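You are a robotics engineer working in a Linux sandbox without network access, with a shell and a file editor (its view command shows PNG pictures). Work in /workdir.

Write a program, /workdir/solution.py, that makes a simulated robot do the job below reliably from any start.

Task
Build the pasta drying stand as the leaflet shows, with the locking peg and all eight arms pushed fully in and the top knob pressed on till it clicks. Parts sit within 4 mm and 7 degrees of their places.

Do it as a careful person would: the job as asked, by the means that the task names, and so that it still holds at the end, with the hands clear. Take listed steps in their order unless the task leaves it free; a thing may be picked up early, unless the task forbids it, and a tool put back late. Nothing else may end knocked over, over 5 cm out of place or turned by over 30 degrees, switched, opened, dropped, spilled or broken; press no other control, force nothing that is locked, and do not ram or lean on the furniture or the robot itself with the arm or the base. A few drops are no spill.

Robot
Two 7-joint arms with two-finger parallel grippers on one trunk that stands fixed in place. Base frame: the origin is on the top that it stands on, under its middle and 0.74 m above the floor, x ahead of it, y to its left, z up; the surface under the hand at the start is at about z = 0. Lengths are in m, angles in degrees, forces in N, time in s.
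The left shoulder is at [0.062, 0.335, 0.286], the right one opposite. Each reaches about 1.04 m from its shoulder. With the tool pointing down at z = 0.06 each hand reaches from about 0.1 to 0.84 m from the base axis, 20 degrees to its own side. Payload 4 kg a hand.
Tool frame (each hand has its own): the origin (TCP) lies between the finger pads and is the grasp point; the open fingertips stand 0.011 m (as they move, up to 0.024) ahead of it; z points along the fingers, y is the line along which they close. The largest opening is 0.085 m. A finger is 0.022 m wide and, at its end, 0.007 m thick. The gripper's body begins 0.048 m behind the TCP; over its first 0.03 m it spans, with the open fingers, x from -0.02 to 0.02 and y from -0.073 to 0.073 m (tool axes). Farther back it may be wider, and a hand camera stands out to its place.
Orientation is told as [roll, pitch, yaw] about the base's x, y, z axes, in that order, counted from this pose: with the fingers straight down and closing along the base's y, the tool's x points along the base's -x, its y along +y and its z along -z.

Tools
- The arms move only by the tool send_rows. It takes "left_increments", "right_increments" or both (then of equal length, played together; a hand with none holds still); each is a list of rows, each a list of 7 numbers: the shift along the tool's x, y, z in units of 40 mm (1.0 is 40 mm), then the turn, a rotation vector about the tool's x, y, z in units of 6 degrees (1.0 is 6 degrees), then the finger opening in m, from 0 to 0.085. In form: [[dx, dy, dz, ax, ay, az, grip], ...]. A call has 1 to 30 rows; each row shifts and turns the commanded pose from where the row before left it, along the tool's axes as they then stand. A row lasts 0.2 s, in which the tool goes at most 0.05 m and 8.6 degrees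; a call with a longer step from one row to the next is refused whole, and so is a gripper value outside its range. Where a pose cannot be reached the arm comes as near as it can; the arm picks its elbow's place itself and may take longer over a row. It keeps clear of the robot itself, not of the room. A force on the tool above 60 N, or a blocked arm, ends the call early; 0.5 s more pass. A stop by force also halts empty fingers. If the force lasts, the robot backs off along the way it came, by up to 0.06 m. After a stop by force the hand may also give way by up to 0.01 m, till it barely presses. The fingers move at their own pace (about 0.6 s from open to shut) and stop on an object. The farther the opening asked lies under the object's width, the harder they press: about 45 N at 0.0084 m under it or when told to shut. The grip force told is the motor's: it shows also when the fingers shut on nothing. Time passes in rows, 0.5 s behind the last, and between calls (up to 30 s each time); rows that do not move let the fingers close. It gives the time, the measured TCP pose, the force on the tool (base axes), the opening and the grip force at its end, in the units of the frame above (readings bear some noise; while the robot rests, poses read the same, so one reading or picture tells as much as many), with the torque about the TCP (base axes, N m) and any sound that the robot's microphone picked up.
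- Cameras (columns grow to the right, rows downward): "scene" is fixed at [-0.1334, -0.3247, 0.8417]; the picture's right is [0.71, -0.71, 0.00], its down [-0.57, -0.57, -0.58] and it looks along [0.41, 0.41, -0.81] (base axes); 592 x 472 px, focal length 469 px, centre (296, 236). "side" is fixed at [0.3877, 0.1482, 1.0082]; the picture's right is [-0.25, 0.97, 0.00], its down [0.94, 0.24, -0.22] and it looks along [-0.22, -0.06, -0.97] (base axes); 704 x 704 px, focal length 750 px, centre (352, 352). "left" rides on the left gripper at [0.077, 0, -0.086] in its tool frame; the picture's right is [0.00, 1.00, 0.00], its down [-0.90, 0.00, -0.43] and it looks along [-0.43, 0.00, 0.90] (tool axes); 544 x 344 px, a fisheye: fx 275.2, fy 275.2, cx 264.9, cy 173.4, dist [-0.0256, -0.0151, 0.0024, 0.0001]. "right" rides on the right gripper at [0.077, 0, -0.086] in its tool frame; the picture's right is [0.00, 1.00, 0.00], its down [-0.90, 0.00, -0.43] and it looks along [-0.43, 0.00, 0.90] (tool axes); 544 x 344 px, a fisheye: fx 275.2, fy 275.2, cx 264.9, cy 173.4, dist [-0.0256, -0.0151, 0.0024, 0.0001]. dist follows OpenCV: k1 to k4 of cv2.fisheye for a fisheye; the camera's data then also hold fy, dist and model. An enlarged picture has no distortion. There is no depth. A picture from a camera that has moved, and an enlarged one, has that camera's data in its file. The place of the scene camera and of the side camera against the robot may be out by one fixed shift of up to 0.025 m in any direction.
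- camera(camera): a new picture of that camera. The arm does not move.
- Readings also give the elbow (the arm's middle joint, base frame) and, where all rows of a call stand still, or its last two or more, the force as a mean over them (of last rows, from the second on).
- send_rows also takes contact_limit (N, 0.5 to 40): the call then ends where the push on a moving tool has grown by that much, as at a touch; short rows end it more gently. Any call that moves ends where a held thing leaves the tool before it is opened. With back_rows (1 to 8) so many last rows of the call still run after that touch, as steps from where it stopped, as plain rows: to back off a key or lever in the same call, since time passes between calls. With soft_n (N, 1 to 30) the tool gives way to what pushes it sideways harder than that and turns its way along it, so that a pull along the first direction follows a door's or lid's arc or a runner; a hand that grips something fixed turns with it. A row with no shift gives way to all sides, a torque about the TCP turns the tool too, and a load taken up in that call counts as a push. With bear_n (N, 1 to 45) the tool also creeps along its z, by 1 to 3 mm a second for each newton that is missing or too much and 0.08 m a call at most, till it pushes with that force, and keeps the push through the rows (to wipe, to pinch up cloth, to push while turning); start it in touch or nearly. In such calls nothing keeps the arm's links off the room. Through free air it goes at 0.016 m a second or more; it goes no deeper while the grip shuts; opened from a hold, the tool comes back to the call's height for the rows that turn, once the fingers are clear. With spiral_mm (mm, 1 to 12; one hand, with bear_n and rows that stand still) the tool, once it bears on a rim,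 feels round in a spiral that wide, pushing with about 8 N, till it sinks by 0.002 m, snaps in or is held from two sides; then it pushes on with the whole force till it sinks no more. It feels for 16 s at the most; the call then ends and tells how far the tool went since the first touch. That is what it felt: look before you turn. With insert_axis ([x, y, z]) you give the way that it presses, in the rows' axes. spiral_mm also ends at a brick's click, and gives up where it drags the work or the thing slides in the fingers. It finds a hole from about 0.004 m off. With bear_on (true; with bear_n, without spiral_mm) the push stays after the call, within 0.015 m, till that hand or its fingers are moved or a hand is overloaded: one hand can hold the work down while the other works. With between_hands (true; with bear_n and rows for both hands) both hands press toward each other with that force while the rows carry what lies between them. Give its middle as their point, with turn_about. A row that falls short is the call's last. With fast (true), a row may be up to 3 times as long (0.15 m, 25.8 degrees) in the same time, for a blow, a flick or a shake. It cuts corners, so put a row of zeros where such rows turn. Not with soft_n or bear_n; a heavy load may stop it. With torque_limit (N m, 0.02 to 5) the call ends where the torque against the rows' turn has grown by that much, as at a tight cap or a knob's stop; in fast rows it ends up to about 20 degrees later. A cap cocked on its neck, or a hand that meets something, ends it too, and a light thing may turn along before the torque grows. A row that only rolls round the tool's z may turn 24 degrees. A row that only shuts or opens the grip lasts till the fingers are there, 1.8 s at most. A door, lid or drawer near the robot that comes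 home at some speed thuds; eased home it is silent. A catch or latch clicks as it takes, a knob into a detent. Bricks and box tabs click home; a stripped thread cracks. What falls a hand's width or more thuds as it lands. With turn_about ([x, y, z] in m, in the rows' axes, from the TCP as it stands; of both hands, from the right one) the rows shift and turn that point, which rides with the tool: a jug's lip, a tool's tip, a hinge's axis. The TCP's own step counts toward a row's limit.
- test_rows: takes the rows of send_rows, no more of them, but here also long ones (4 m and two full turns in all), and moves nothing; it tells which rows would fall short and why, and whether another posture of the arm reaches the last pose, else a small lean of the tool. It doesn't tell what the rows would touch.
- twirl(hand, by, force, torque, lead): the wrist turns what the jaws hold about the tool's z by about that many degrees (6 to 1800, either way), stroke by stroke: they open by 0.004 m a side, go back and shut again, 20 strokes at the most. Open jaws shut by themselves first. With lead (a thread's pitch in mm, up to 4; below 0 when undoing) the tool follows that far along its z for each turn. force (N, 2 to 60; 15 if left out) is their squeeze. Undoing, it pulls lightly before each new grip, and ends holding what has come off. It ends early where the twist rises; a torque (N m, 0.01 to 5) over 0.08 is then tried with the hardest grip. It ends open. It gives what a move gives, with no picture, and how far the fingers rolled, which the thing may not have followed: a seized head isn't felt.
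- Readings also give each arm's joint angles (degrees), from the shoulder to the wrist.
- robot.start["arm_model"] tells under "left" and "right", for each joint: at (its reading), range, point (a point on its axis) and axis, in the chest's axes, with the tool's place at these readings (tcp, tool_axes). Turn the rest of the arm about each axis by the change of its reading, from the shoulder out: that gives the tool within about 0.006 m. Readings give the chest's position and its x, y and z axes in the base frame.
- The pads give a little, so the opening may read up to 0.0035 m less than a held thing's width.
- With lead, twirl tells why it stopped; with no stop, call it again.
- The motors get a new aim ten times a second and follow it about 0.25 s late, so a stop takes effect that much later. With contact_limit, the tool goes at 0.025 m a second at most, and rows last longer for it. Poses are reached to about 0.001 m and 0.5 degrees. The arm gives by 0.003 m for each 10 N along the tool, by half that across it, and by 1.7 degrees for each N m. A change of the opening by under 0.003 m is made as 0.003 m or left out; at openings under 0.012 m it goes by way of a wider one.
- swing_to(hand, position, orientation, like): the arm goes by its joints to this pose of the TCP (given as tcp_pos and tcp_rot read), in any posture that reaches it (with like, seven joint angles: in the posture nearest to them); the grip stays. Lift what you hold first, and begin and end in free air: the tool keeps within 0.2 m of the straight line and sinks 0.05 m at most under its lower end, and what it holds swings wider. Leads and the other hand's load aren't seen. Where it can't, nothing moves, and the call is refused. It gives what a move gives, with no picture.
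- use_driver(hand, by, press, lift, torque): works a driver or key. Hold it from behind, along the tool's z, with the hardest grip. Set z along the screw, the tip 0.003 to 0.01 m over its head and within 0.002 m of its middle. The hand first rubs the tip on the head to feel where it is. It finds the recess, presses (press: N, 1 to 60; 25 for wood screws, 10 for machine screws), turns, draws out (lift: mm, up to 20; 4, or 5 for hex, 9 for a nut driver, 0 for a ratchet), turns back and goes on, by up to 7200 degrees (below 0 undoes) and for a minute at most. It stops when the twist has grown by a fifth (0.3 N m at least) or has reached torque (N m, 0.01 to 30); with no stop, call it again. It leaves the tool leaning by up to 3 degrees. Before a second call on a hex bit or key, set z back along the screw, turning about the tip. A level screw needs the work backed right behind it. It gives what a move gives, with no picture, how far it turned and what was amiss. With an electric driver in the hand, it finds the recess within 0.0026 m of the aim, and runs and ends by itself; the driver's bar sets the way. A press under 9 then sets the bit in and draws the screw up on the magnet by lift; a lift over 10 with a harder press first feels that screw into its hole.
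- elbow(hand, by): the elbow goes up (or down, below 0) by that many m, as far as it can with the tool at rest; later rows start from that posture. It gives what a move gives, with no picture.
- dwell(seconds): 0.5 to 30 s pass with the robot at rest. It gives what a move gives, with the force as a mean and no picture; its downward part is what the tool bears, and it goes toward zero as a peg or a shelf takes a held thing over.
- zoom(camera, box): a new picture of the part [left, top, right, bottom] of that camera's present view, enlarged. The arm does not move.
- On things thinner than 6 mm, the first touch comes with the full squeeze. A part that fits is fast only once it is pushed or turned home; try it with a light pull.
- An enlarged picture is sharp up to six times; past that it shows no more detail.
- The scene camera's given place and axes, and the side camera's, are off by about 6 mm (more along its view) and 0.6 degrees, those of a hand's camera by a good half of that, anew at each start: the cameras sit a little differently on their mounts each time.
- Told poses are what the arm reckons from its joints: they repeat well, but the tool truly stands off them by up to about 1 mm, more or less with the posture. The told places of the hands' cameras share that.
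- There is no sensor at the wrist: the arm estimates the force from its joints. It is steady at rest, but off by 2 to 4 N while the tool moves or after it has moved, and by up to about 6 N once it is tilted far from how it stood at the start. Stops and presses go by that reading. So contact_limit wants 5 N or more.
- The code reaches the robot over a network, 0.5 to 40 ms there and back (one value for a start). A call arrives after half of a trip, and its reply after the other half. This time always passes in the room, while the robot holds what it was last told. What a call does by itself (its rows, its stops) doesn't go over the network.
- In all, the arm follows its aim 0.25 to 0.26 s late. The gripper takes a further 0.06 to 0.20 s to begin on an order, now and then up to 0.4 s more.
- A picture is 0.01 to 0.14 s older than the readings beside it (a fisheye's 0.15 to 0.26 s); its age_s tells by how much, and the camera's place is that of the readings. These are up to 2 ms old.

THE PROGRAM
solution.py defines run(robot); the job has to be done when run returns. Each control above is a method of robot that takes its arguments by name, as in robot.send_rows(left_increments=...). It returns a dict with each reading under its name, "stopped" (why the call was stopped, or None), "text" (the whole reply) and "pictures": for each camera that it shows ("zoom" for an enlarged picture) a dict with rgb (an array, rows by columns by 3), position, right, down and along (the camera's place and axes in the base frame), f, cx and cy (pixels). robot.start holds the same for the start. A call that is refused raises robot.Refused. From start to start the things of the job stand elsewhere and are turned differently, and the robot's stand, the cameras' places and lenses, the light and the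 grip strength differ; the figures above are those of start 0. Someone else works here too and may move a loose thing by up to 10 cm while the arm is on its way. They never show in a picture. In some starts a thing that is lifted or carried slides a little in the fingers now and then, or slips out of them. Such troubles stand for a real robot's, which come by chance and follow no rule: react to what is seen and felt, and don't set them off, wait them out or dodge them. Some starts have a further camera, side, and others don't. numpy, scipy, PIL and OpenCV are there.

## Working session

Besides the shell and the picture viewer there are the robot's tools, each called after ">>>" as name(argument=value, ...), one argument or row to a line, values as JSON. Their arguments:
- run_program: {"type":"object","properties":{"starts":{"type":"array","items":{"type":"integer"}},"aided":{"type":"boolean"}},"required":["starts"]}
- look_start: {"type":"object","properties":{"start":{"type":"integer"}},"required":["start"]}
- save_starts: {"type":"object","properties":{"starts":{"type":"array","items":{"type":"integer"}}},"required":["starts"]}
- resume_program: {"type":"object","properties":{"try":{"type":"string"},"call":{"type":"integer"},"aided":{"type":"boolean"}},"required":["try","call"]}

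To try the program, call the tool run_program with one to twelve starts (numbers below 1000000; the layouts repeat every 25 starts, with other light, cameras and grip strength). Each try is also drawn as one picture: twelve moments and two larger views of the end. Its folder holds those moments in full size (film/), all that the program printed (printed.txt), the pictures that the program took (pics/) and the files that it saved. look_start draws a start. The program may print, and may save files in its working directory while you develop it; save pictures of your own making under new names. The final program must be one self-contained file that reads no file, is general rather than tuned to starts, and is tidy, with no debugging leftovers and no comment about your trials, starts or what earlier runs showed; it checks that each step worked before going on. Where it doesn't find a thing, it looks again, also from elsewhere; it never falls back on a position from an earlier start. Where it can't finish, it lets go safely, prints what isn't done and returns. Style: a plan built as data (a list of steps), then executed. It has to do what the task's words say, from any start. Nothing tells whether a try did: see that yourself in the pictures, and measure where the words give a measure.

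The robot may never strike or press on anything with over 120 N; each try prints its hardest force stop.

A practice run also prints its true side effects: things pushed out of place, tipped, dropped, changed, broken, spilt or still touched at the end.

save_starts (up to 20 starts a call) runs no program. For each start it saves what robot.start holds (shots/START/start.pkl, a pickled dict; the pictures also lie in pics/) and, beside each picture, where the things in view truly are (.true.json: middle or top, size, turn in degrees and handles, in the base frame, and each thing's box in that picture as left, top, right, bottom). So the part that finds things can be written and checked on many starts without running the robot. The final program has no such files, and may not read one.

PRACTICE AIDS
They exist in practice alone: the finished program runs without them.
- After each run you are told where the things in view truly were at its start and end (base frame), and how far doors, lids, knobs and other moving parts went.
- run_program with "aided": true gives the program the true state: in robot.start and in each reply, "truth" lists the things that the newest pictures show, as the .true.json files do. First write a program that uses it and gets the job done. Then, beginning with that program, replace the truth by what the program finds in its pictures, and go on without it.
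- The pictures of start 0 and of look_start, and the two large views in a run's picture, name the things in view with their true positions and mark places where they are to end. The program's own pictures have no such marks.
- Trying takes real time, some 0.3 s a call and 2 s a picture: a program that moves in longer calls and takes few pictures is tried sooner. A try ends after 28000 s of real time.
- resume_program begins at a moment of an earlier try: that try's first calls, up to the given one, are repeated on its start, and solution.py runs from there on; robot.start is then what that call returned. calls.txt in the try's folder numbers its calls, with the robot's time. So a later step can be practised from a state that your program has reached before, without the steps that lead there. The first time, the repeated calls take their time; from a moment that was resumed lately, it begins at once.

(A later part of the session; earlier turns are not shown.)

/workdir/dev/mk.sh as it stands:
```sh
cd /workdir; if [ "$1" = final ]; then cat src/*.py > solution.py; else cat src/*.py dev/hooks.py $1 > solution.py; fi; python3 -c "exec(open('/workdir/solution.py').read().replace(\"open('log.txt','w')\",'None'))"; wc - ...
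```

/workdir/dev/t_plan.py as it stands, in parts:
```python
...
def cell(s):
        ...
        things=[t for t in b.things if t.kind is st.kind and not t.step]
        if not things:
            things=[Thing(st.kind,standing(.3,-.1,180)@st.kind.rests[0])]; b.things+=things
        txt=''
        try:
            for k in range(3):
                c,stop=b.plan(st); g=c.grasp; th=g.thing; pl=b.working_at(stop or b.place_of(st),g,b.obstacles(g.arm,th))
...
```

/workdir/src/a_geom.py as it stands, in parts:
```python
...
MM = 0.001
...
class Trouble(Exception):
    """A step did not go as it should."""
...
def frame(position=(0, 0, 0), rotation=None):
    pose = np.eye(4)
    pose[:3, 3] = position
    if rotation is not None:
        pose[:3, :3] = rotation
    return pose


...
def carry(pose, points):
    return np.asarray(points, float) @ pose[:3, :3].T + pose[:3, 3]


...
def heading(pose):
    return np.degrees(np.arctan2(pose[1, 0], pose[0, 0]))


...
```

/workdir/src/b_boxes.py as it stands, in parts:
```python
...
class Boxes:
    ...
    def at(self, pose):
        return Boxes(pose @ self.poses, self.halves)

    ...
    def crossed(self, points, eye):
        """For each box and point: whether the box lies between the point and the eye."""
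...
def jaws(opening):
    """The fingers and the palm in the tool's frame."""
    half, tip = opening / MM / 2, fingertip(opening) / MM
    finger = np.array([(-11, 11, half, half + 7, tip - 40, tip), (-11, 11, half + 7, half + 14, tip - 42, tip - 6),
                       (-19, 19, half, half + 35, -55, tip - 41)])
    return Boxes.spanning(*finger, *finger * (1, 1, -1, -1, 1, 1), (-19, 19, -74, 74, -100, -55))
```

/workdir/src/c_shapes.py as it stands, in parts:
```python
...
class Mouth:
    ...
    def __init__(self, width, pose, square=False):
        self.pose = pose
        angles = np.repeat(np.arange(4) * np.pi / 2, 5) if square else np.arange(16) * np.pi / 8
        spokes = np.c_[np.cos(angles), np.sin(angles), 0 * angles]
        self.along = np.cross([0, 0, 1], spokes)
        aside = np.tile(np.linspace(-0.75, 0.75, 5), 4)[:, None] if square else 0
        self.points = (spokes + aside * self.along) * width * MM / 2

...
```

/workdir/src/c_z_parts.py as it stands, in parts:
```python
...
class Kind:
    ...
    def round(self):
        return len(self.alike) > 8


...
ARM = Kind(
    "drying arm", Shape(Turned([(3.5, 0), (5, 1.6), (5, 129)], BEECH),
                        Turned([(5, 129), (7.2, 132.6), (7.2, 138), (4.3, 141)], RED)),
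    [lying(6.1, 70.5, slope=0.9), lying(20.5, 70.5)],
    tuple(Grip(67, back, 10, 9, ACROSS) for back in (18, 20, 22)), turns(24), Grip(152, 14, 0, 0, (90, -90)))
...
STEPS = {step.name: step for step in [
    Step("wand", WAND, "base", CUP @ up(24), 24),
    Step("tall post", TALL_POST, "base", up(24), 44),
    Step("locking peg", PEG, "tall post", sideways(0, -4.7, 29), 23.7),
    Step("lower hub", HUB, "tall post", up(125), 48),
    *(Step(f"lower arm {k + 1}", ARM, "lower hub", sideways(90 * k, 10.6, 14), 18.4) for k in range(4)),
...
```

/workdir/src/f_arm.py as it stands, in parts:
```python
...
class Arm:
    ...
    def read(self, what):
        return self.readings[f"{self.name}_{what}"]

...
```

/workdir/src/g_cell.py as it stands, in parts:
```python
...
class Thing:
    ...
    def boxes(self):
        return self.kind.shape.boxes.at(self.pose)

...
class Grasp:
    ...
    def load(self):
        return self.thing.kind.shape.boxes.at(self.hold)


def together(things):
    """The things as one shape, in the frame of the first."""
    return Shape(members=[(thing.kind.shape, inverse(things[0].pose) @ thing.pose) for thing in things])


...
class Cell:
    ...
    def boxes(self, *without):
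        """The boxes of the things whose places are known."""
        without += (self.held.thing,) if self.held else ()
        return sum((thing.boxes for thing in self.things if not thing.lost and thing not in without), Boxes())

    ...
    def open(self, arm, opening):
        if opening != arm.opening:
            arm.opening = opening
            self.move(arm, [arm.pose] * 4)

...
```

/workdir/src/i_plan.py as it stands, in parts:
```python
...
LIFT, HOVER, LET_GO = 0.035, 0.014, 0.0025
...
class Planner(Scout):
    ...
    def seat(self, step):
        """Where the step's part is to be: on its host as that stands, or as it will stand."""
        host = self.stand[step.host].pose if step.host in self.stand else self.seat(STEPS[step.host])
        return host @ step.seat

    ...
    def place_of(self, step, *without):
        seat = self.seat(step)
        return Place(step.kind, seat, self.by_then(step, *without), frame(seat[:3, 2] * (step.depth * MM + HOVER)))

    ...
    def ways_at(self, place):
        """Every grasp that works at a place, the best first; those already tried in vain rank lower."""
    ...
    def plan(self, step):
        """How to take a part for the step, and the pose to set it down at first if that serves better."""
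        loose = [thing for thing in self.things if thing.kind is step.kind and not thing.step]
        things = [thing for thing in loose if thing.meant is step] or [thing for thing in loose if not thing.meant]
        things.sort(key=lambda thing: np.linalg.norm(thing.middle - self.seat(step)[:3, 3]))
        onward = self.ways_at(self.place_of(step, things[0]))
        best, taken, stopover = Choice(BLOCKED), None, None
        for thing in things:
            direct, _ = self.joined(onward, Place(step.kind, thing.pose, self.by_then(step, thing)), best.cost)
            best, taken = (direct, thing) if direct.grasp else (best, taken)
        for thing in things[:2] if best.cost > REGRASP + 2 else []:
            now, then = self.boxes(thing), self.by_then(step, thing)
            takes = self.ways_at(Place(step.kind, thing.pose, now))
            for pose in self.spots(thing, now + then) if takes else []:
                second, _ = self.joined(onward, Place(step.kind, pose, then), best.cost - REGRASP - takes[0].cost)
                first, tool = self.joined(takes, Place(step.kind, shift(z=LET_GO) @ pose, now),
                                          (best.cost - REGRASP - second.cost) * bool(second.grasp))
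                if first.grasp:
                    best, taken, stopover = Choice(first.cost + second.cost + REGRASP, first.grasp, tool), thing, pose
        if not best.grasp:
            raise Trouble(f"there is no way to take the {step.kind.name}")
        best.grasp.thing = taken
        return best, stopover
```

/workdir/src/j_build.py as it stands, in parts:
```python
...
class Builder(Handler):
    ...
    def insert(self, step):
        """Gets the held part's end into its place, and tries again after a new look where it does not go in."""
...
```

View /tmp/a.png

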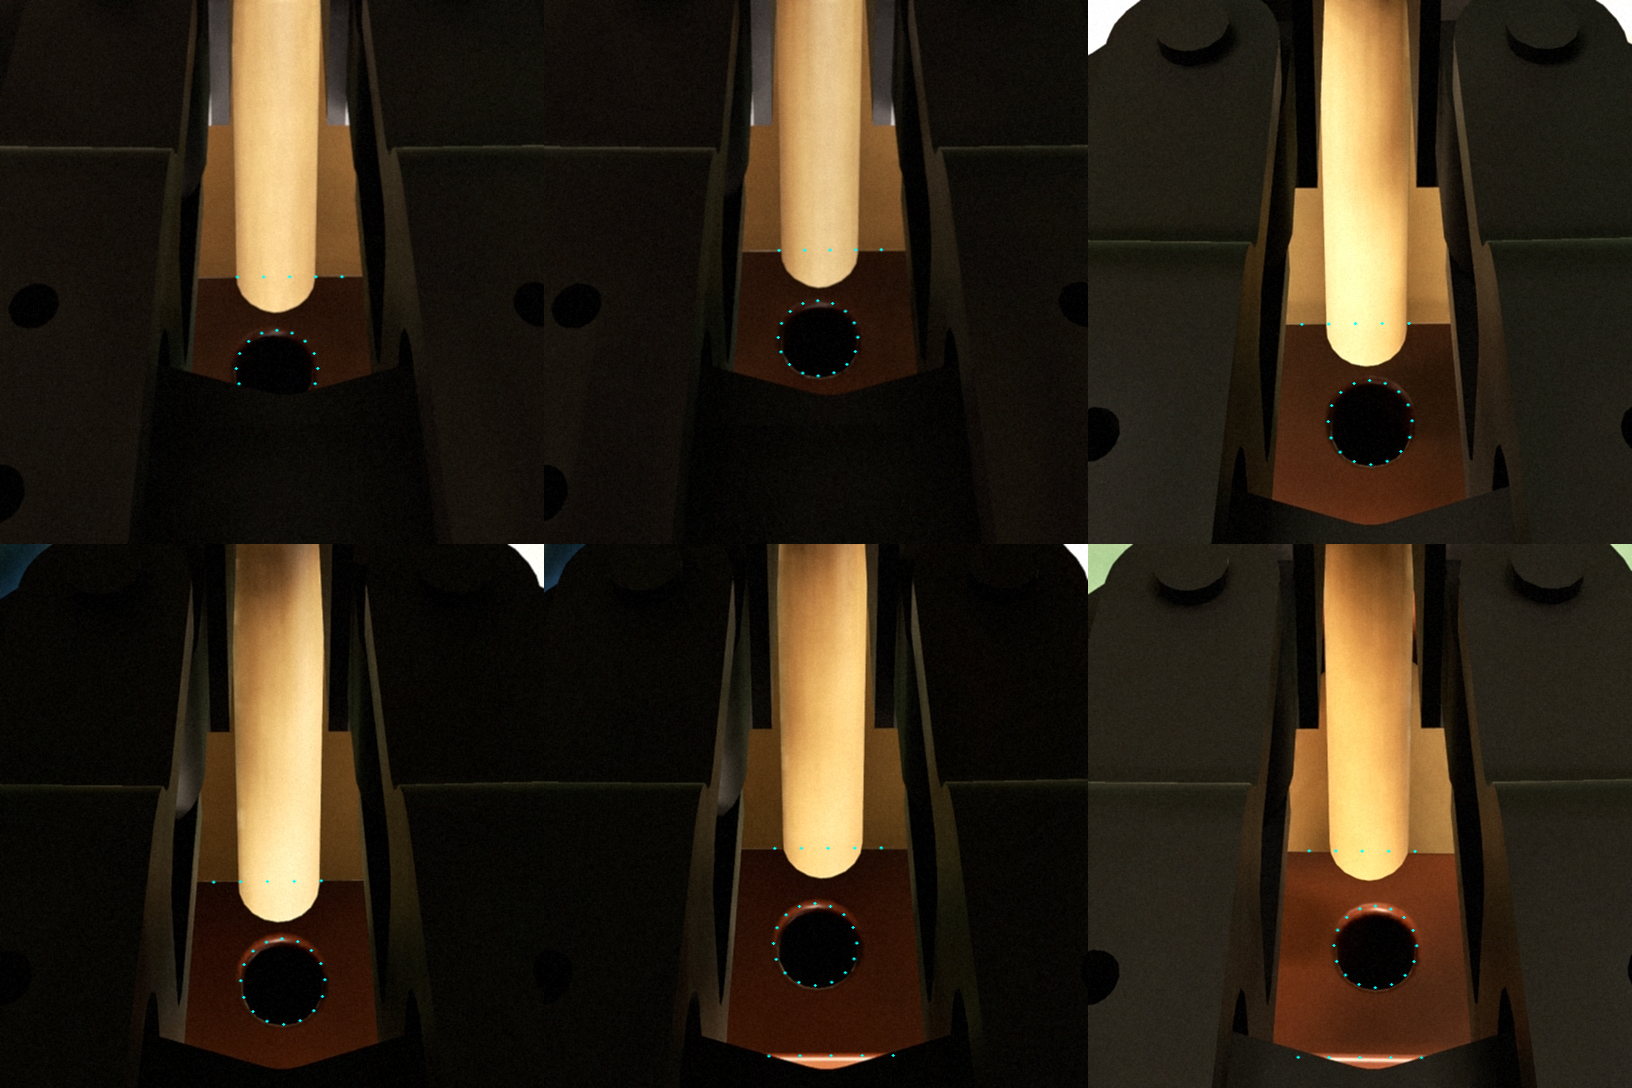

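```bash
cd /workdir && sed -i 's/^ACROSS = .*/ACROSS = (90, 80, 70, 60, 50)/' src/c_z_parts.py && sed -i 's/if square else np.arange(16) \* np.pi \/ 8/if square else np.arange(24) * np.pi \/ 12/' src/c_shapes.py && cd dev && (timeout 560 python3 t_plan2.py 0 1 2 3 4 5 6 > /tmp/p1.txt 2>&1 & timeout 560 python3 t_plan2.py 7 8 9 10 11 12 > /tmp/p2.txt 2>&1; wait); cat /tmp/p1.txt /tmp/p2.txt
```

```text
0 [short postr0:15/15(4.7)@[ 0.5  -0.27]>][lower hubr0:15/15(4.6)@[ 0.35 -0.03]>]l0:15/15(1.4) l0:0/0(0.5) l0:0/30(1.5) r0:0/0(0.5) r0:15/0(0.7) r0:15/0(0.8) l0:0/15(1.0) r0:15/0(0.8) r0:0/0(0.6) l0:30/30(4.5) l0:0/0(0.4) l0:0/0(0.9) l0:0/15(1.4) l0:0/0(0.4) l1:15/15(2.4) 31.4s
1 [top knobr1:0/0(4.9)@[ 0.41 -0.18]>]l0:0/0(0.5) l0:0/0(0.2) r2:30/30(2.2) r0:0/0(0.6) l0:0/0(0.7) l0:0/0(0.7) l0:0/0(0.8) l0:0/0(0.8) l0:15/15(1.2) r0:0/0(0.3) l0:0/0(0.8) l0:0/0(0.8) l0:0/15(1.1) l0:0/0(0.5) l1:0/0(0.7) 49.3s
2 r0:15/15(0.8) r0:0/0(0.2) locking peg:NONE r0:15/15(0.9) l0:0/0(0.7) l0:0/0(0.8) l0:0/30(1.8) l0:15/0(1.1) r0:15/15(0.9) r0:15/15(1.0) upper arm 1:NONE upper arm 2:NONE upper arm 3:NONE upper arm 4:NONE r1:0/0(0.7) 33.2s
3 r0:15/15(0.8) l0:0/0(0.2) locking peg:NONE r0:0/0(0.2) l0:0/0(0.6) l0:0/0(0.7) l0:0/15(1.0) l0:0/15(0.9) r0:15/15(0.8) r0:0/0(0.4) l0:15/0(1.4) upper arm 2:NONE upper arm 3:NONE upper arm 4:NONE l1:30/30(3.3) 34.3s
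4 r0:15/15(0.8) r0:0/0(0.2) locking peg:NONE r0:0/0(0.3) l0:0/0(0.7) l0:0/0(0.8) l0:0/15(1.2) l0:0/0(0.8) r0:15/15(0.9) r0:15/15(2.4) l0:0/0(0.8) l0:15/0(1.0) l0:15/0(1.0) l0:15/0(1.3) r1:15/15(1.6) 29.2s
5 l0:0/0(0.4) l0:0/0(0.2) r1:15/30(2.1) l1:30/30(4.9) l0:0/0(0.6) l0:0/0(0.8) l0:0/0(0.8) l0:0/0(0.7) r0:0/0(0.3) r0:0/0(0.5) l0:0/0(0.8) l0:15/0(1.0) l0:15/15(1.1) l0:15/0(0.9) l1:30/30(3.3) 28.7s
6 [lower hubr0:15/15(5.4)@[ 0.5  -0.36]>]l0:15/15(1.9) r0:0/0(0.1) l0:0/30(1.5) r0:0/0(0.6) l0:0/0(0.7) l0:0/0(0.8) l0:0/30(1.3) l0:15/30(1.3) r0:0/0(0.3) l0:30/30(2.3) l0:15/0(0.8) l0:15/0(0.8) l0:0/45(2.6) l0:0/0(0.4) l1:30/30(3.3) 32.8s
7 l0:0/0(0.5) l0:0/0(0.2) l0:15/30(1.9) r0:0/0(0.3) l0:0/0(0.7) l0:0/0(0.7) l0:0/0(0.8) l0:0/30(1.7) l0:15/15(0.9) r0:0/0(0.4) l0:0/0(0.8) l0:0/0(0.9) l0:15/0(1.0) l0:15/0(1.0) r1:15/15(1.7) 26.1s
8 l0:15/15(0.8) l0:0/0(0.2) l0:15/30(1.8) r0:0/0(0.3) l0:0/0(0.7) l0:0/0(0.8) l0:0/15(1.0) l0:0/0(0.8) r0:15/15(0.8) r0:15/15(1.1) l0:0/0(0.9) l0:0/0(0.9) l0:0/0(0.9) l0:15/0(0.9) l1:30/30(3.6) 26.4s
9 l0:15/15(0.8) l0:0/0(0.2) r1:15/30(1.7) r0:15/15(1.0) l0:0/0(0.6) l0:0/0(0.8) l0:0/15(1.0) l0:0/15(1.0) l0:15/15(0.9) r0:0/0(0.6) l0:0/0(0.4) l0:15/0(1.1) l0:15/15(1.2) l0:15/0(0.9) l1:30/30(3.3) 29.1s
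10 r0:15/15(0.7) tall post:NONE locking peg:NONE r0:0/0(0.3) l0:0/0(0.7) l0:0/0(0.8) l0:0/15(1.0) l0:0/15(0.9) r0:15/15(0.8) r0:15/15(1.0) l0:0/0(0.9) l0:0/0(1.0) l0:15/15(1.1) l0:0/0(0.9) l1:30/30(3.3) 29.0s
11 l0:0/0(0.8) l0:0/0(0.2) r0:0/30(2.2) r1:15/15(2.8) l0:0/0(0.6) l0:0/0(0.9) l0:0/0(0.9) l0:15/0(1.1) r0:0/0(0.3) r0:0/0(0.3) l0:15/0(0.9) l0:15/0(1.0) r0:15/0(1.2) r0:15/0(1.0) r1:15/15(1.6) 32.4s
12 l0:15/15(0.7) l0:0/0(0.2) r1:30/30(2.7) r0:0/0(0.3) l0:0/0(0.7) l0:0/0(0.7) l0:0/15(1.0) l0:0/15(0.9) r0:15/15(0.9) r0:0/0(0.3) l0:0/0(0.8) l0:0/0(0.9) l0:0/15(1.0) l0:0/0(0.6) l1:30/30(3.3) 33.1s
```

```bash
cd /workdir && sed -i 's/^ACROSS = .*/ACROSS = (90, 80, 100, 70, 110, 60, 120, 50)/' src/c_z_parts.py && python3 - <<'E'
import re
p='src/g_cell.py'; s=open(p).read()
s=s.replace('''        return self.thing.kind.shape.boxes.at(self.hold)

''','''        return self.thing.kind.shape.boxes.at(self.hold)

    def shows(self, point):
        """Whether the hand leaves its camera a view of a point in the thing's frame."""
        return not jaws(self.grip.width * MM).crossed(carry(self.hold, [point]), self.arm.mount[:3, 3]).any()

''',1)
open(p,'w').write(s)
p='src/i_plan.py'; s=open(p).read()
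s=s.replace('''        onward = self.ways_at(self.place_of(step, things[0]))
''','''        if not things:
            raise Trouble(f"no {step.kind.name} is left")
        onward = [way for way in self.ways_at(self.place_of(step, things[0]))
                  if not step.level or way.grasp.shows((0, 0, -HOVER))]
''',1)
open(p,'w').write(s)
E
cd dev && (timeout 560 python3 t_plan2.py 2 4 8 > /tmp/p1.txt 2>&1 & timeout 560 python3 t_plan2.py 3 10 > /tmp/p2.txt 2>&1; wait); cat /tmp/p1.txt /tmp/p2.txt; cat t_plan.py | head -20; cat t_why.py
```

```text
2 r0:15/15(0.8) r0:0/0(0.2) l2:18/12(7.0)@[ 0.32 -0.11]>l2:2/30(1.5) r0:15/15(0.9) l0:0/0(0.7) l0:0/0(0.8) l0:10/18(1.4) l0:10/10(1.0) r0:15/15(0.9) r0:15/15(1.0) l0:10/10(1.1) l0:10/10(1.2) l1:18/10(1.4) l1:18/10(1.4) r1:0/0(0.7) 37.5s
4 r0:15/15(0.8) r0:0/0(0.2) r2:20/22(9.6)@[ 0.37 -0.09]>l2:2/30(1.5) r0:0/0(0.3) l0:0/0(0.7) l0:0/0(0.8) l0:0/15(1.2) l0:0/0(0.8) r0:15/15(0.9) r0:15/15(2.4) l0:0/0(0.8) l0:15/0(1.0) l0:15/0(1.0) l0:15/0(1.3) r1:15/15(1.6) 39.5s
8 l0:15/15(0.8) l0:0/0(0.2) l0:15/30(1.8) r0:0/0(0.3) l0:0/0(0.7) l0:0/0(0.8) l0:0/15(1.0) l0:0/0(0.8) r0:15/15(0.8) r0:15/15(1.1) l0:0/0(0.9) l0:0/0(0.9) l0:0/0(0.9) l0:15/0(0.9) l1:30/30(3.6) 26.4s
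3 r0:15/15(0.8) l0:0/0(0.2) l2:18/12(6.7)@[ 0.35 -0.23]>l2:2/30(1.6) r0:0/0(0.2) l0:0/0(0.6) l0:0/0(0.7) l0:0/15(1.0) l0:0/15(0.9) r0:15/15(0.8) r0:0/0(0.4) l0:10/10(1.2) l0:10/10(1.3) l0:10/18(1.0) l1:18/10(1.4) l1:30/30(3.3) 38.8s
10 r0:15/15(0.7) tall post:NONE r2:25/22(8.0)@[ 0.4  -0.09]>l2:2/30(1.5) r0:0/0(0.3) l0:0/0(0.7) l0:0/0(0.8) l0:0/15(1.0) l0:0/15(0.9) r0:15/15(0.8) r0:15/15(1.0) l0:0/0(0.9) l0:10/10(0.9) l0:0/15(1.1) l0:15/0(0.9) l1:30/30(3.3) 41.8s
from base import *
import json
class Fake:
    Refused=Exception
    def __init__(s,start): s.start=start
def cell(s):
    d=pickle.load(open(f'/workdir/shots/{s}/start.pkl','rb')); th={}
    for f in glob.glob(f'/workdir/shots/{s}/pics/*.true.json'):
        for t in json.load(open(f))['things']: th[(t['name'],tuple(t['centre']))]=t
    b=Builder(Fake(d)); b.unexplored=Boxes()
    for t in th.values():
        k=KN.get(t['name'])
        if k is None: continue
        p=true_pose(t)
        if k in(ARM,PEG): p=standing(*t['centre'][:2],t['yaw'])@lying(20.5,70.5 if k is ARM else 52)
        b.things.append(Thing(k,p))
        if k is BASE: b.stand['base']=b.things[-1]
        if k is WAND: b.things.append(Thing(WAND_BLOCK,standing(*t['centre'][:2],t['yaw'])))
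        if k is PEG: b.things.append(Thing(RACK,p@inverse(GROUPS[1][1][1])))
    return b
from t_plan import *
def why(b,arm,pose,opening,obst):
    q=arm.chain.solve(pose)
    if q is None: return 'noIK'
    hand,wrist,links=jaws(opening).at(pose),WRIST.at(pose),arm.links(q)
    return 'q%s marg %.0f hand %.1f wrist %.1f links %.1f self %.1f'%(q.round(),arm.chain.margin(q),hand.gap(obst)*1e3,wrist.gap(obst)*1e3,links.gap(obst)*1e3,(hand+wrist).gap(arm.column+links[:1])*1e3)
def upto(s,name):
    b=cell(s)
    for st in PLAN:
        if st.name==name: return b,st
        th=[t for t in b.things if t.kind is st.kind and not t.step][0]; th.step=st; th.pose=b.seat(st); b.stand[st.name]=th
if __name__=='__main__':
  for s,name in((2,'locking peg'),(3,'locking peg'),(0,'upper hub'),(0,'lower hub'),(1,'top knob'),(1,'wand')):
    b,st=upto(s,name); print('==',s,name,b.stand['base'].pose[:2,3],round(heading(b.stand['base'].pose)))
    for th in [t for t in b.things if t.kind is st.kind and not t.step]:
      print(' thing',th.middle)
      for arm in b.arms:
        ob=b.obstacles(arm,th)
        for c,grip,hold in ways_to_hold(st.kind)[:(8 if 'peg' in name else 1)]:
            if st.kind.grips.index(grip): continue
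            pick=min([th.pose@t@inverse(hold) for t in st.kind.alike],key=tilt); pl=min([b.seat(st)@t@inverse(hold) for t in st.kind.alike],key=tilt)
            print('  ',arm.name,'%.2f'%c,'pick %.0f'%tilt(pick),why(b,arm,pick,grip.opening,ob),'| place',why(b,arm,pl,grip.opening,ob))
```

```bash
cd /workdir/dev && cat > /tmp/w.py <<'E'
import sys; sys.path.insert(0,'/workdir/dev')
from t_why import *
for s in (10,):
    b=cell(s); base=b.stand['base'].pose
    print('base',base[:2,3],heading(base))
    for t in b.things:
        if t.kind is not ARM: print(t.kind.name,t.middle,round(heading(t.pose)))
    for st in STEPS.values():
        if st.name=='tall post': break
        th=[t for t in b.things if t.kind is st.kind and not t.step][0]; th.step=st; th.pose=b.seat(st); b.stand[st.name]=th
    c,stop=b.plan(st); print(c.cost,c.grasp.arm.name,stop)
E
python3 /tmp/w.py; ls ../shots/10/pics; grep -h "leaflet" ../runs/0{16,17,20}*/log.txt | head
```

```text
base [0.32 0.1 ] -83.0
marble base [0.32 0.1  0.04] -83
tall post [0.53 0.11 0.09] -106
locking peg [ 0.24 -0.37  0.02] -166
rack [ 0.21 -0.25  0.01] 14
hub [0.14 0.15 0.01] -75
hub [0.24 0.36 0.01] -99
short post [0.36 0.35 0.04] -59
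noodle wand [0.47 0.21 0.06] -93
wand's block [0.47 0.21 0.01] -93
top knob [0.34 0.25 0.01] -77
0.20457028132160351 left None
000_left.json
000_left.png
000_left.true.json
000_right.json
000_right.png
000_right.true.json
000_scene.json
000_scene.png
000_scene.true.json
000_side.json
000_side.png
000_side.true.json
[64 148s] find ('leaflet', True, array([449.2 , -60.17, 134.58]), -1) cpu 2.6
[61 137s] find ('leaflet', True, array([479.24, -40.35, 134.59]), -3) cpu 2.7
[63 150s] find ('leaflet', True, array([536.62,  23.64, 134.6 ]), -1) cpu 3.6
[62 140s] find ('leaflet', True, array([ 499.83, -104.88,  134.57]), -2) cpu 3.5
[57 124s] find ('leaflet', True, array([536.54,  16.05, 134.6 ]), 0) cpu 5.1
[58 131s] find ('leaflet', True, array([502.81, -43.03, 134.61]), -1) cpu 4.2
```

View /workdir/shots/10/pics/000_scene.png

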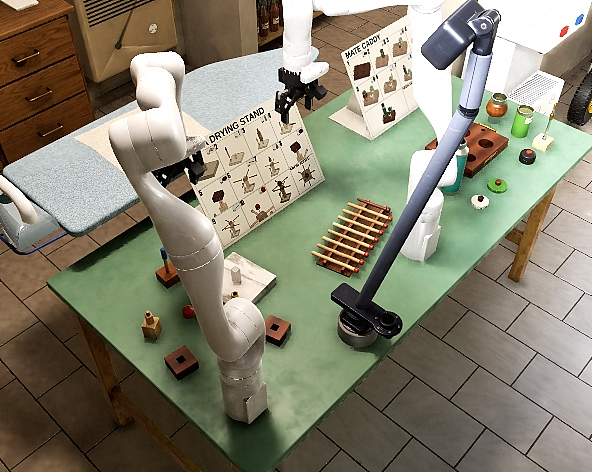

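```bash
cd /workdir && sh dev/mk.sh
```

```text
1836 solution.py
```

>>> run_program(
  starts=[7,8],
  aided=true,
)

```text
start 7: the program ran to its end; ended at 961 s after 551 calls; force stops 0; side effects: none; picture: runs/021_start7/film.png
truly, at the start (base frame, m): marble base middle [0.333, 0.126, 0.034], turned -122.0 degrees; tall post middle [0.39, 0.291, 0.087], turned -104.0 degrees; locking peg middle [0.289, -0.392, 0.021], turned -178.0 degrees; square hub middle [0.163, 0.207, 0.014], turned -68.0 degrees; drying arm middle [0.28, -0.136, 0.021], turned -178.0 degrees; drying arm middle [0.281, -0.168, 0.021], turned -178.0 degrees; drying arm middle [0.281, -0.2, 0.021], turned -178.0 degrees; drying arm middle [0.282, -0.232, 0.021], turned -178.0 degrees; square hub middle [0.234, 0.329, 0.014], turned -97.0 degrees; drying arm middle [0.283, -0.264, 0.021], turned -178.0 degrees; drying arm middle [0.284, -0.296, 0.021], turned -178.0 degrees; drying arm middle [0.285, -0.328, 0.021], turned -178.0 degrees; drying arm middle [0.286, -0.36, 0.021], turned -178.0 degrees; short post middle [0.333, 0.409, 0.043], turned -96.0 degrees; noodle wand middle [0.468, 0.279, 0.062], turned -108.0 degrees; top knob middle [0.303, 0.325, 0.014], turned -94.0 degrees
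truly, at the end (base frame, m): marble base middle [0.333, 0.126, 0.034], turned -122.0 degrees; tall post middle [0.333, 0.126, 0.111], turned -122.0 degrees; locking peg middle [0.307, 0.086, 0.05], turned -123.0 degrees; square hub middle [0.333, 0.126, 0.163], turned -32.0 degrees; drying arm middle [0.29, 0.057, 0.16], turned -122.0 degrees; drying arm middle [0.402, 0.083, 0.16], turned -32.0 degrees; drying arm middle [0.376, 0.195, 0.16], turned 58.0 degrees; drying arm middle [0.264, 0.168, 0.161], turned 148.0 degrees; square hub middle [0.334, 0.126, 0.237], turned -165.0 degrees; drying arm middle [0.354, 0.047, 0.234], turned -76.0 degrees; drying arm middle [0.413, 0.145, 0.234], turned 13.0 degrees; drying arm middle [0.313, 0.204, 0.235], turned 105.0 degrees; drying arm middle [0.256, 0.104, 0.235], turned -164.0 degrees; short post middle [0.334, 0.126, 0.22], turned -31.0 degrees; noodle wand middle [0.327, 0.192, 0.08], turned 73.0 degrees; top knob middle [0.334, 0.126, 0.265], turned 98.0 degrees
fit the upper hub: the hub slipped out of the fingers
fit the top knob: the right arm has no clear way
fit the top knob: the right arm has no clear way
fit the top knob: the right arm has no clear way
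fit the top knob: the right arm has no clear way
check the locking peg: the fingers cannot get at the end of the locking peg
check the locking peg: the fingers cannot get at the end of the locking peg
check the locking peg: the fingers cannot get at the end of the locking peg
check the locking peg: the fingers cannot get at the end of the locking peg
check the locking peg: the fingers cannot get at the end of the locking peg
check the locking peg: the fingers cannot get at the end of the locking peg
not done: check the locking peg; check the lower arm 1; check the lower arm 2; check the lower arm 3; check the lower arm 4; check the upper arm 1; check the upper arm 2; check the upper arm 3; check the upper arm 4
calls 551 real 1375 cpu 114

start 8: the program ran to its end; ended at 1034 s after 598 calls; force stops 0; side effects: none; picture: runs/021_start8/film.png
truly, at the start (base frame, m): marble base middle [0.313, 0.088, 0.034], turned -66.0 degrees; tall post middle [0.391, 0.251, 0.087], turned -69.0 degrees; locking peg middle [0.249, -0.387, 0.021], turned -166.0 degrees; square hub middle [0.198, 0.244, 0.014], turned -125.0 degrees; drying arm middle [0.186, -0.139, 0.021], turned -166.0 degrees; drying arm middle [0.194, -0.17, 0.021], turned -166.0 degrees; drying arm middle [0.201, -0.201, 0.021], turned -166.0 degrees; drying arm middle [0.209, -0.232, 0.021], turned -166.0 degrees; square hub middle [0.222, 0.371, 0.014], turned -97.0 degrees; drying arm middle [0.216, -0.263, 0.021], turned -166.0 degrees; drying arm middle [0.224, -0.294, 0.021], turned -166.0 degrees; drying arm middle [0.232, -0.325, 0.021], turned -166.0 degrees; drying arm middle [0.239, -0.356, 0.021], turned -166.0 degrees; short post middle [0.343, 0.343, 0.043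], turned -88.0 degrees; noodle wand middle [0.487, 0.292, 0.062], turned -82.0 degrees; top knob middle [0.294, 0.233, 0.014], turned -103.0 degrees
truly, at the end (base frame, m): marble base middle [0.313, 0.087, 0.034], turned -66.0 degrees; tall post middle [0.313, 0.087, 0.111], turned 114.0 degrees; locking peg middle [0.334, 0.045, 0.05], turned -64.0 degrees; square hub middle [0.313, 0.087, 0.163], turned 24.0 degrees; drying arm middle [0.346, 0.013, 0.16], turned -66.0 degrees; drying arm middle [0.387, 0.12, 0.16], turned 24.0 degrees; drying arm middle [0.279, 0.161, 0.161], turned 115.0 degrees; drying arm middle [0.238, 0.055, 0.16], turned -157.0 degrees; square hub middle [0.314, 0.087, 0.237], turned -20.0 degrees; drying arm middle [0.39, 0.058, 0.233], turned -21.0 degrees; drying arm middle [0.343, 0.163, 0.234], turned 69.0 degrees; drying arm middle [0.237, 0.115, 0.234], turned 160.0 degrees; drying arm middle [0.286, 0.011, 0.235], turned -109.0 degrees; short post middle [0.313, 0.087, 0.22], turned -65.0 degrees; noodle wand middle [0.255, 0.119, 0.08], turned 39.0 degrees; top knob middle [0.313, 0.087, 0.265], turned 99.0 degrees
check the locking peg: the fingers cannot get at the end of the locking peg
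check the upper arm 3: the upper arm 3 was not fully home
the stand is built
calls 598 real 1468 cpu 102
```

View /workdir/runs/021_start8/film.png

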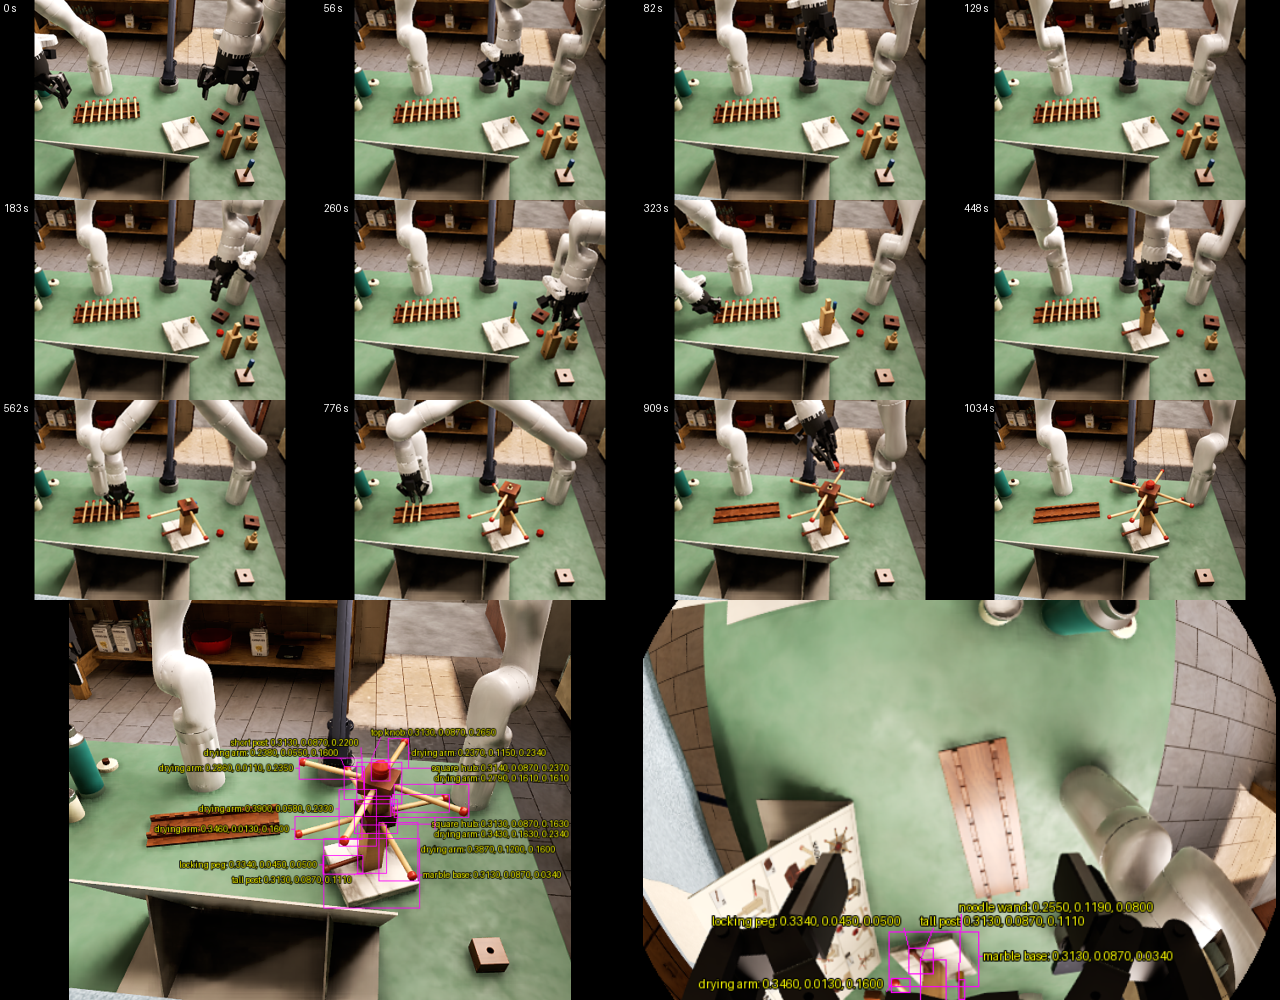

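```bash
cd /workdir && for s in 7 8; do echo == $s; grep -E "=====|sunk|look_over|TROUBLE|press|click|NEW KEYS|bear_n" runs/021_start$s/log.txt | sed -n '/fit the wand/,$p' | cut -c1-200 | sed -E 's/ +/ /g; s/cpu [0-9.]+//; s/np\.//g; s/array//g; s/^\[([0-9]+) [0-9]+s\]/\1/' ; done
```

```text
== 7
77 ===== fit the wand
96 sunk ('7.2 of 24.0', 'true out', '18.6') 
97 sunk ('24.0 of 24.0', 'true out', '1.6') 
101 look_over ('wand', ([-0.12, 0.19, 0.31]), 'true out', '1.4', 'yaw -0.0') 
101 ===== fit the tall post
121 sunk ('7.0 of 44.0', 'true out', '38.0') 
122 sunk ('43.5 of 44.0', 'true out', '2.0') 
126 look_over ('tall post', ([-0.1 , 0.14, -0.28]), 'true out', '2.0', 'yaw 0.1') 
126 ===== fit the locking peg
149 sunk ('11.7 of 23.7', 'true out', '16.9') 
151 sunk ('25.9 of 23.7', 'true out', '0.3') 
156 look_over ('locking peg', ([-1.71, 1.18, 0.44]), 'true out', '0.7', 'yaw -0.5') 
156 ===== fit the lower hub
176 sunk ('7.3 of 48.0', 'true out', '38.5') 
177 sunk ('46.4 of 48.0', 'true out', '-0.5') 
181 look_over ('lower hub', ([ 0.27, -0.18, -0.82]), 'true out', '-0.5', 'yaw -0.5') 
181 ===== fit the lower arm 1
204 sunk ('7.9 of 18.4', 'true out', '11.0') 
206 sunk ('19.4 of 18.4', 'true out', '0.2') 
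211 look_over ('lower arm 1', ([-0.72, 0.4 , 0.53]), 'true out', '0.8', 'yaw -0.6') 
211 ===== fit the lower arm 2
231 sunk ('9.4 of 18.4', 'true out', '11.9') 
233 sunk ('20.1 of 18.4', 'true out', '-0.6') 
238 look_over ('lower arm 2', ([-0.47, 0.4 , 0.36]), 'true out', '0.2', 'yaw 0.0') 
238 ===== fit the lower arm 3
259 sunk ('6.9 of 18.4', 'true out', '11.3') 
261 sunk ('18.9 of 18.4', 'true out', '0.2') 
266 look_over ('lower arm 3', ([-0.88, 0.54, -0.37]), 'true out', '-0.3', 'yaw -0.5') 
266 ===== fit the lower arm 4
288 sunk ('8.6 of 18.4', 'true out', '12.4') 
290 sunk ('20.6 of 18.4', 'true out', '0.2') 
295 look_over ('lower arm 4', ([-0.31, -0.21, -0.38]), 'true out', '-0.3', 'yaw -0.3') 
295 ===== fit the short post
315 sunk ('7.1 of 20.0', 'true out', '12.5') 
316 sunk ('19.4 of 20.0', 'true out', '-0.5') 
320 look_over ('short post', ([-0.31, -1.4 , -0.19]), 'true out', '-0.5', 'yaw -1.1') 
320 ===== fit the upper hub
330 TROUBLE the hub slipped out of the fingers
364 sunk ('7.4 of 27.0', 'true out', '20.0') 
365 sunk ('26.9 of 27.0', 'true out', '-0.0') 
369 look_over ('upper hub', ([ 0.15, -0.16, -0.36]), 'true out', '-0.0', 'yaw 44.1') 
369 ===== fit the upper arm 1
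392 sunk ('7.1 of 18.4', 'true out', '11.1') 
394 sunk ('18.6 of 18.4', 'true out', '-0.3') 
399 look_over ('upper arm 1', ([-1.04, -0.57, -0.03]), 'true out', '0.7', 'yaw 44.6') 
399 ===== fit the upper arm 2
420 sunk ('9.9 of 18.4', 'true out', '11.3') 
422 sunk ('19.1 of 18.4', 'true out', '-0.1') 
427 look_over ('upper arm 2', ([-0.93, -0.17, -0.06]), 'true out', '-0.1', 'yaw 46.0') 
427 ===== fit the upper arm 3
449 sunk ('8.6 of 18.4', 'true out', '9.9') 
451 sunk ('19.9 of 18.4', 'true out', '-0.3') 
456 look_over ('upper arm 3', ([-0.52, -0.64, -0.16]), 'true out', '0.6', 'yaw 47.2') 
456 ===== fit the upper arm 4
477 sunk ('9.6 of 18.4', 'true out', '10.1') 
479 sunk ('20.4 of 18.4', 'true out', '-0.1') 
484 look_over ('upper arm 4', ([-0.26, 0.71, 0.5 ]), 'true out', '-0.1', 'yaw 47.2') 
484 ===== fit the top knob
488 TROUBLE the right arm has no clear way
488 TROUBLE the right arm has no clear way
489 TROUBLE the right arm has no clear way
490 TROUBLE the right arm has no clear way
510 sunk ('7.0 of 12.0', 'true out', '3.0') 
511 sunk ('8.7 of 12.0', 'true out', '2.0') 
520 send_rows left {'bear_n': 15} [0.3355, 0.1245, 0.304] F [-1.9, 1.5, 14.7] op 0.0 
521 NEW KEYS {'heard': 'snap'}
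521 send_rows left {'bear_n': 30} [0.3358, 0.1242, 0.3029] F [-3.2, 2.4, 29.6] op 0.0 heard: snap
522 send_rows left {'bear_n': 45} [0.337, 0.1239, 0.303] F [-4.1, 2.6, 44.5] op 0.0 
523 press ('top knob', '') 
525 look_over ('top knob', ([-0.77, -0.67, 0.87]), 'true out', '-0.0', 'yaw -1.1') 
525 ===== check the locking peg
530 look_over ('locking peg', ([-3.37, 0.03, 1.47]), 'true out', '0.5', 'yaw -0.1') 
530 TROUBLE the fingers cannot get at the end of the locking peg
533 look_over ('locking peg', ([-4.63, -0.43, 1.64]), 'true out', '0.6', 'yaw -0.2') 
533 TROUBLE the fingers cannot get at the end of the locking peg
536 look_over ('locking peg', ([-5.18, -0.53, 1.34]), 'true out', '0.6', 'yaw -0.3') 
536 TROUBLE the fingers cannot get at the end of the locking peg
539 look_over ('locking peg', ([-5.56, -0.54, 1.36]), 'true out', '0.6', 'yaw -0.3') 
539 TROUBLE the fingers cannot get at the end of the locking peg
542 look_over ('locking peg', ([-5.98, -0.62, 1.35]), 'true out', '0.6', 'yaw -0.3') 
542 TROUBLE the fingers cannot get at the end of the locking peg
545 look_over ('locking peg', ([-6.12, -0.64, 1.33]), 'true out', '0.6', 'yaw -0.3') 
545 TROUBLE the fingers cannot get at the end of the locking peg
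545 ===== take the hands away
== 8
76 ===== fit the wand
96 sunk ('7.3 of 24.0', 'true out', '17.0') 
97 sunk ('22.3 of 24.0', 'true out', '2.0') 
101 look_over ('wand', ([ 0.22, -0.7 , 1.67]), 'true out', '1.3', 'yaw 0.0') 
101 ===== fit the tall post
123 sunk ('6.9 of 44.0', 'true out', '38.0') 
124 sunk ('43.4 of 44.0', 'true out', '2.0') 
128 look_over ('tall post', ([ 0.22, 0.08, -0.15]), 'true out', '2.0', 'yaw -0.1') 
128 ===== fit the locking peg
172 sunk ('23.4 of 23.7', 'true out', '16.3') 
174 sunk ('24.2 of 23.7', 'true out', '-0.2') 
179 look_over ('locking peg', ([-1.71, -0.5 , 0.89]), 'true out', '0.5', 'yaw -0.5') 
179 ===== fit the lower hub
202 sunk ('7.1 of 48.0', 'true out', '39.5') 
203 sunk ('46.4 of 48.0', 'true out', '-0.5') 
207 look_over ('lower hub', ([ 0.02, 0.47, -0.1 ]), 'true out', '-0.5', 'yaw -0.0') 
207 ===== fit the lower arm 1
232 sunk ('12.4 of 18.4', 'true out', '11.6') 
234 sunk ('24.6 of 18.4', 'true out', '-0.1') 
239 look_over ('lower arm 1', ([-0.41, -0.74, 0.59]), 'true out', '-0.5', 'yaw 0.0') 
239 ===== fit the lower arm 2
260 sunk ('8.1 of 18.4', 'true out', '11.2') 
262 sunk ('20.4 of 18.4', 'true out', '-0.1') 
267 look_over ('lower arm 2', ([-1.36, -0.38, 0.04]), 'true out', '-0.1', 'yaw 0.3') 
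267 ===== fit the lower arm 3
290 sunk ('8.6 of 18.4', 'true out', '9.8') 
292 sunk ('20.1 of 18.4', 'true out', '-0.1') 
297 look_over ('lower arm 3', ([-0.43, -1.45, 0.19]), 'true out', '-0.5', 'yaw 0.1') 
297 ===== fit the lower arm 4
319 sunk ('8.6 of 18.4', 'true out', '11.2') 
321 sunk ('19.9 of 18.4', 'true out', '0.4') 
326 look_over ('lower arm 4', ([-1.73, -0.3 , 0.1 ]), 'true out', '0.4', 'yaw -0.2') 
326 ===== fit the short post
345 sunk ('7.3 of 20.0', 'true out', '11.5') 
346 sunk ('18.7 of 20.0', 'true out', '-0.5') 
350 look_over ('short post', ([ 1.16, 0.91, -0.01]), 'true out', '-0.5', 'yaw -1.1') 
350 ===== fit the upper hub
370 sunk ('6.8 of 27.0', 'true out', '19.0') 
371 sunk ('26.1 of 27.0', 'true out', '-0.0') 
375 look_over ('upper hub', ([0.02, 0.04, 0.34]), 'true out', '-0.0', 'yaw 44.2') 
375 ===== fit the upper arm 1
402 sunk ('10.4 of 18.4', 'true out', '11.4') 
404 sunk ('22.6 of 18.4', 'true out', '-0.7') 
409 look_over ('upper arm 1', ([-1.79, -0.53, 0.16]), 'true out', '0.6', 'yaw 44.3') 
409 ===== fit the upper arm 2
431 sunk ('7.9 of 18.4', 'true out', '11.4') 
433 sunk ('18.9 of 18.4', 'true out', '0.2') 
438 look_over ('upper arm 2', ([-1.52, 0.41, -0.25]), 'true out', '0.6', 'yaw 45.2') 
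438 ===== fit the upper arm 3
460 sunk ('8.6 of 18.4', 'true out', '11.6') 
462 sunk ('20.6 of 18.4', 'true out', '0.3') 
467 look_over ('upper arm 3', ([-1.37, -0.33, 0.64]), 'true out', '-0.1', 'yaw 45.2') 
467 ===== fit the upper arm 4
487 sunk ('8.9 of 18.4', 'true out', '10.7') 
489 sunk ('19.9 of 18.4', 'true out', '-0.1') 
494 look_over ('upper arm 4', ([-1.41, -0.73, 0.03]), 'true out', '0.2', 'yaw 45.5') 
494 ===== fit the top knob
515 sunk ('6.6 of 12.0', 'true out', '4.0') 
516 sunk ('8.9 of 12.0', 'true out', '2.0') 
525 send_rows left {'bear_n': 15} [0.3138, 0.0871, 0.3038] F [-2.1, 2.5, 15.8] op 0.0 
526 NEW KEYS {'heard': 'snap'}
526 send_rows left {'bear_n': 30} [0.3152, 0.0869, 0.3033] F [-3.3, 2.9, 30.1] op 0.0 heard: snap
527 send_rows left {'bear_n': 45} [0.316, 0.0866, 0.3029] F [-4.5, 3.3, 44.6] op 0.0 
528 press ('top knob', '') 
530 look_over ('top knob', ([-1.14, -0.35, 0.34]), 'true out', '-0.0', 'yaw -0.8') 
530 ===== check the locking peg
534 look_over ('locking peg', ([-3.79, -0.15, 1.32]), 'true out', '-0.2', 'yaw 0.3') 
534 TROUBLE the fingers cannot get at the end of the locking peg
538 look_over ('locking peg', ([-4.43, 0.4 , 0.92]), 'true out', '-0.2', 'yaw 0.3') 
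538 ===== check the lower arm 1
541 look_over ('lower arm 1', ([-0.22, -0.58, -0.19]), 'true out', '-0.1', 'yaw -0.2') 
541 ===== check the lower arm 2
544 look_over ('lower arm 2', ([-0.49, 0.32, -2.23]), 'true out', '-0.0', 'yaw 0.0') 
544 ===== check the lower arm 3
552 look_over ('lower arm 3', ([-0.35, -0.48, 0.5 ]), 'true out', '0.3', 'yaw -0.2') 
552 ===== check the lower arm 4
555 look_over ('lower arm 4', ([-1.4 , -0.33, -0.8 ]), 'true out', '0.4', 'yaw -0.1') 
555 ===== check the upper arm 1
563 look_over ('upper arm 1', ([-1.7 , 0.16, 0.17]), 'true out', '0.3', 'yaw 45.5') 
563 ===== check the upper arm 2
566 look_over ('upper arm 2', ([-1.19, -0.19, -1.31]), 'true out', '0.2', 'yaw 45.6') 
566 ===== check the upper arm 3
569 look_over ('upper arm 3', ([-0.95, -0.25, 7.16]), 'true out', '-0.1', 'yaw 45.6') 
579 press ('upper arm 3', '') 
579 TROUBLE the upper arm 3 was not fully home
590 look_over ('upper arm 3', ([-0.08, -0.71, 0.03]), 'true out', '0.8', 'yaw 45.1') 
590 ===== check the upper arm 4
593 look_over ('upper arm 4', ([-0.92, -0.68, -0.92]), 'true out', '-0.1', 'yaw 45.1') 
593 ===== take the hands away
```

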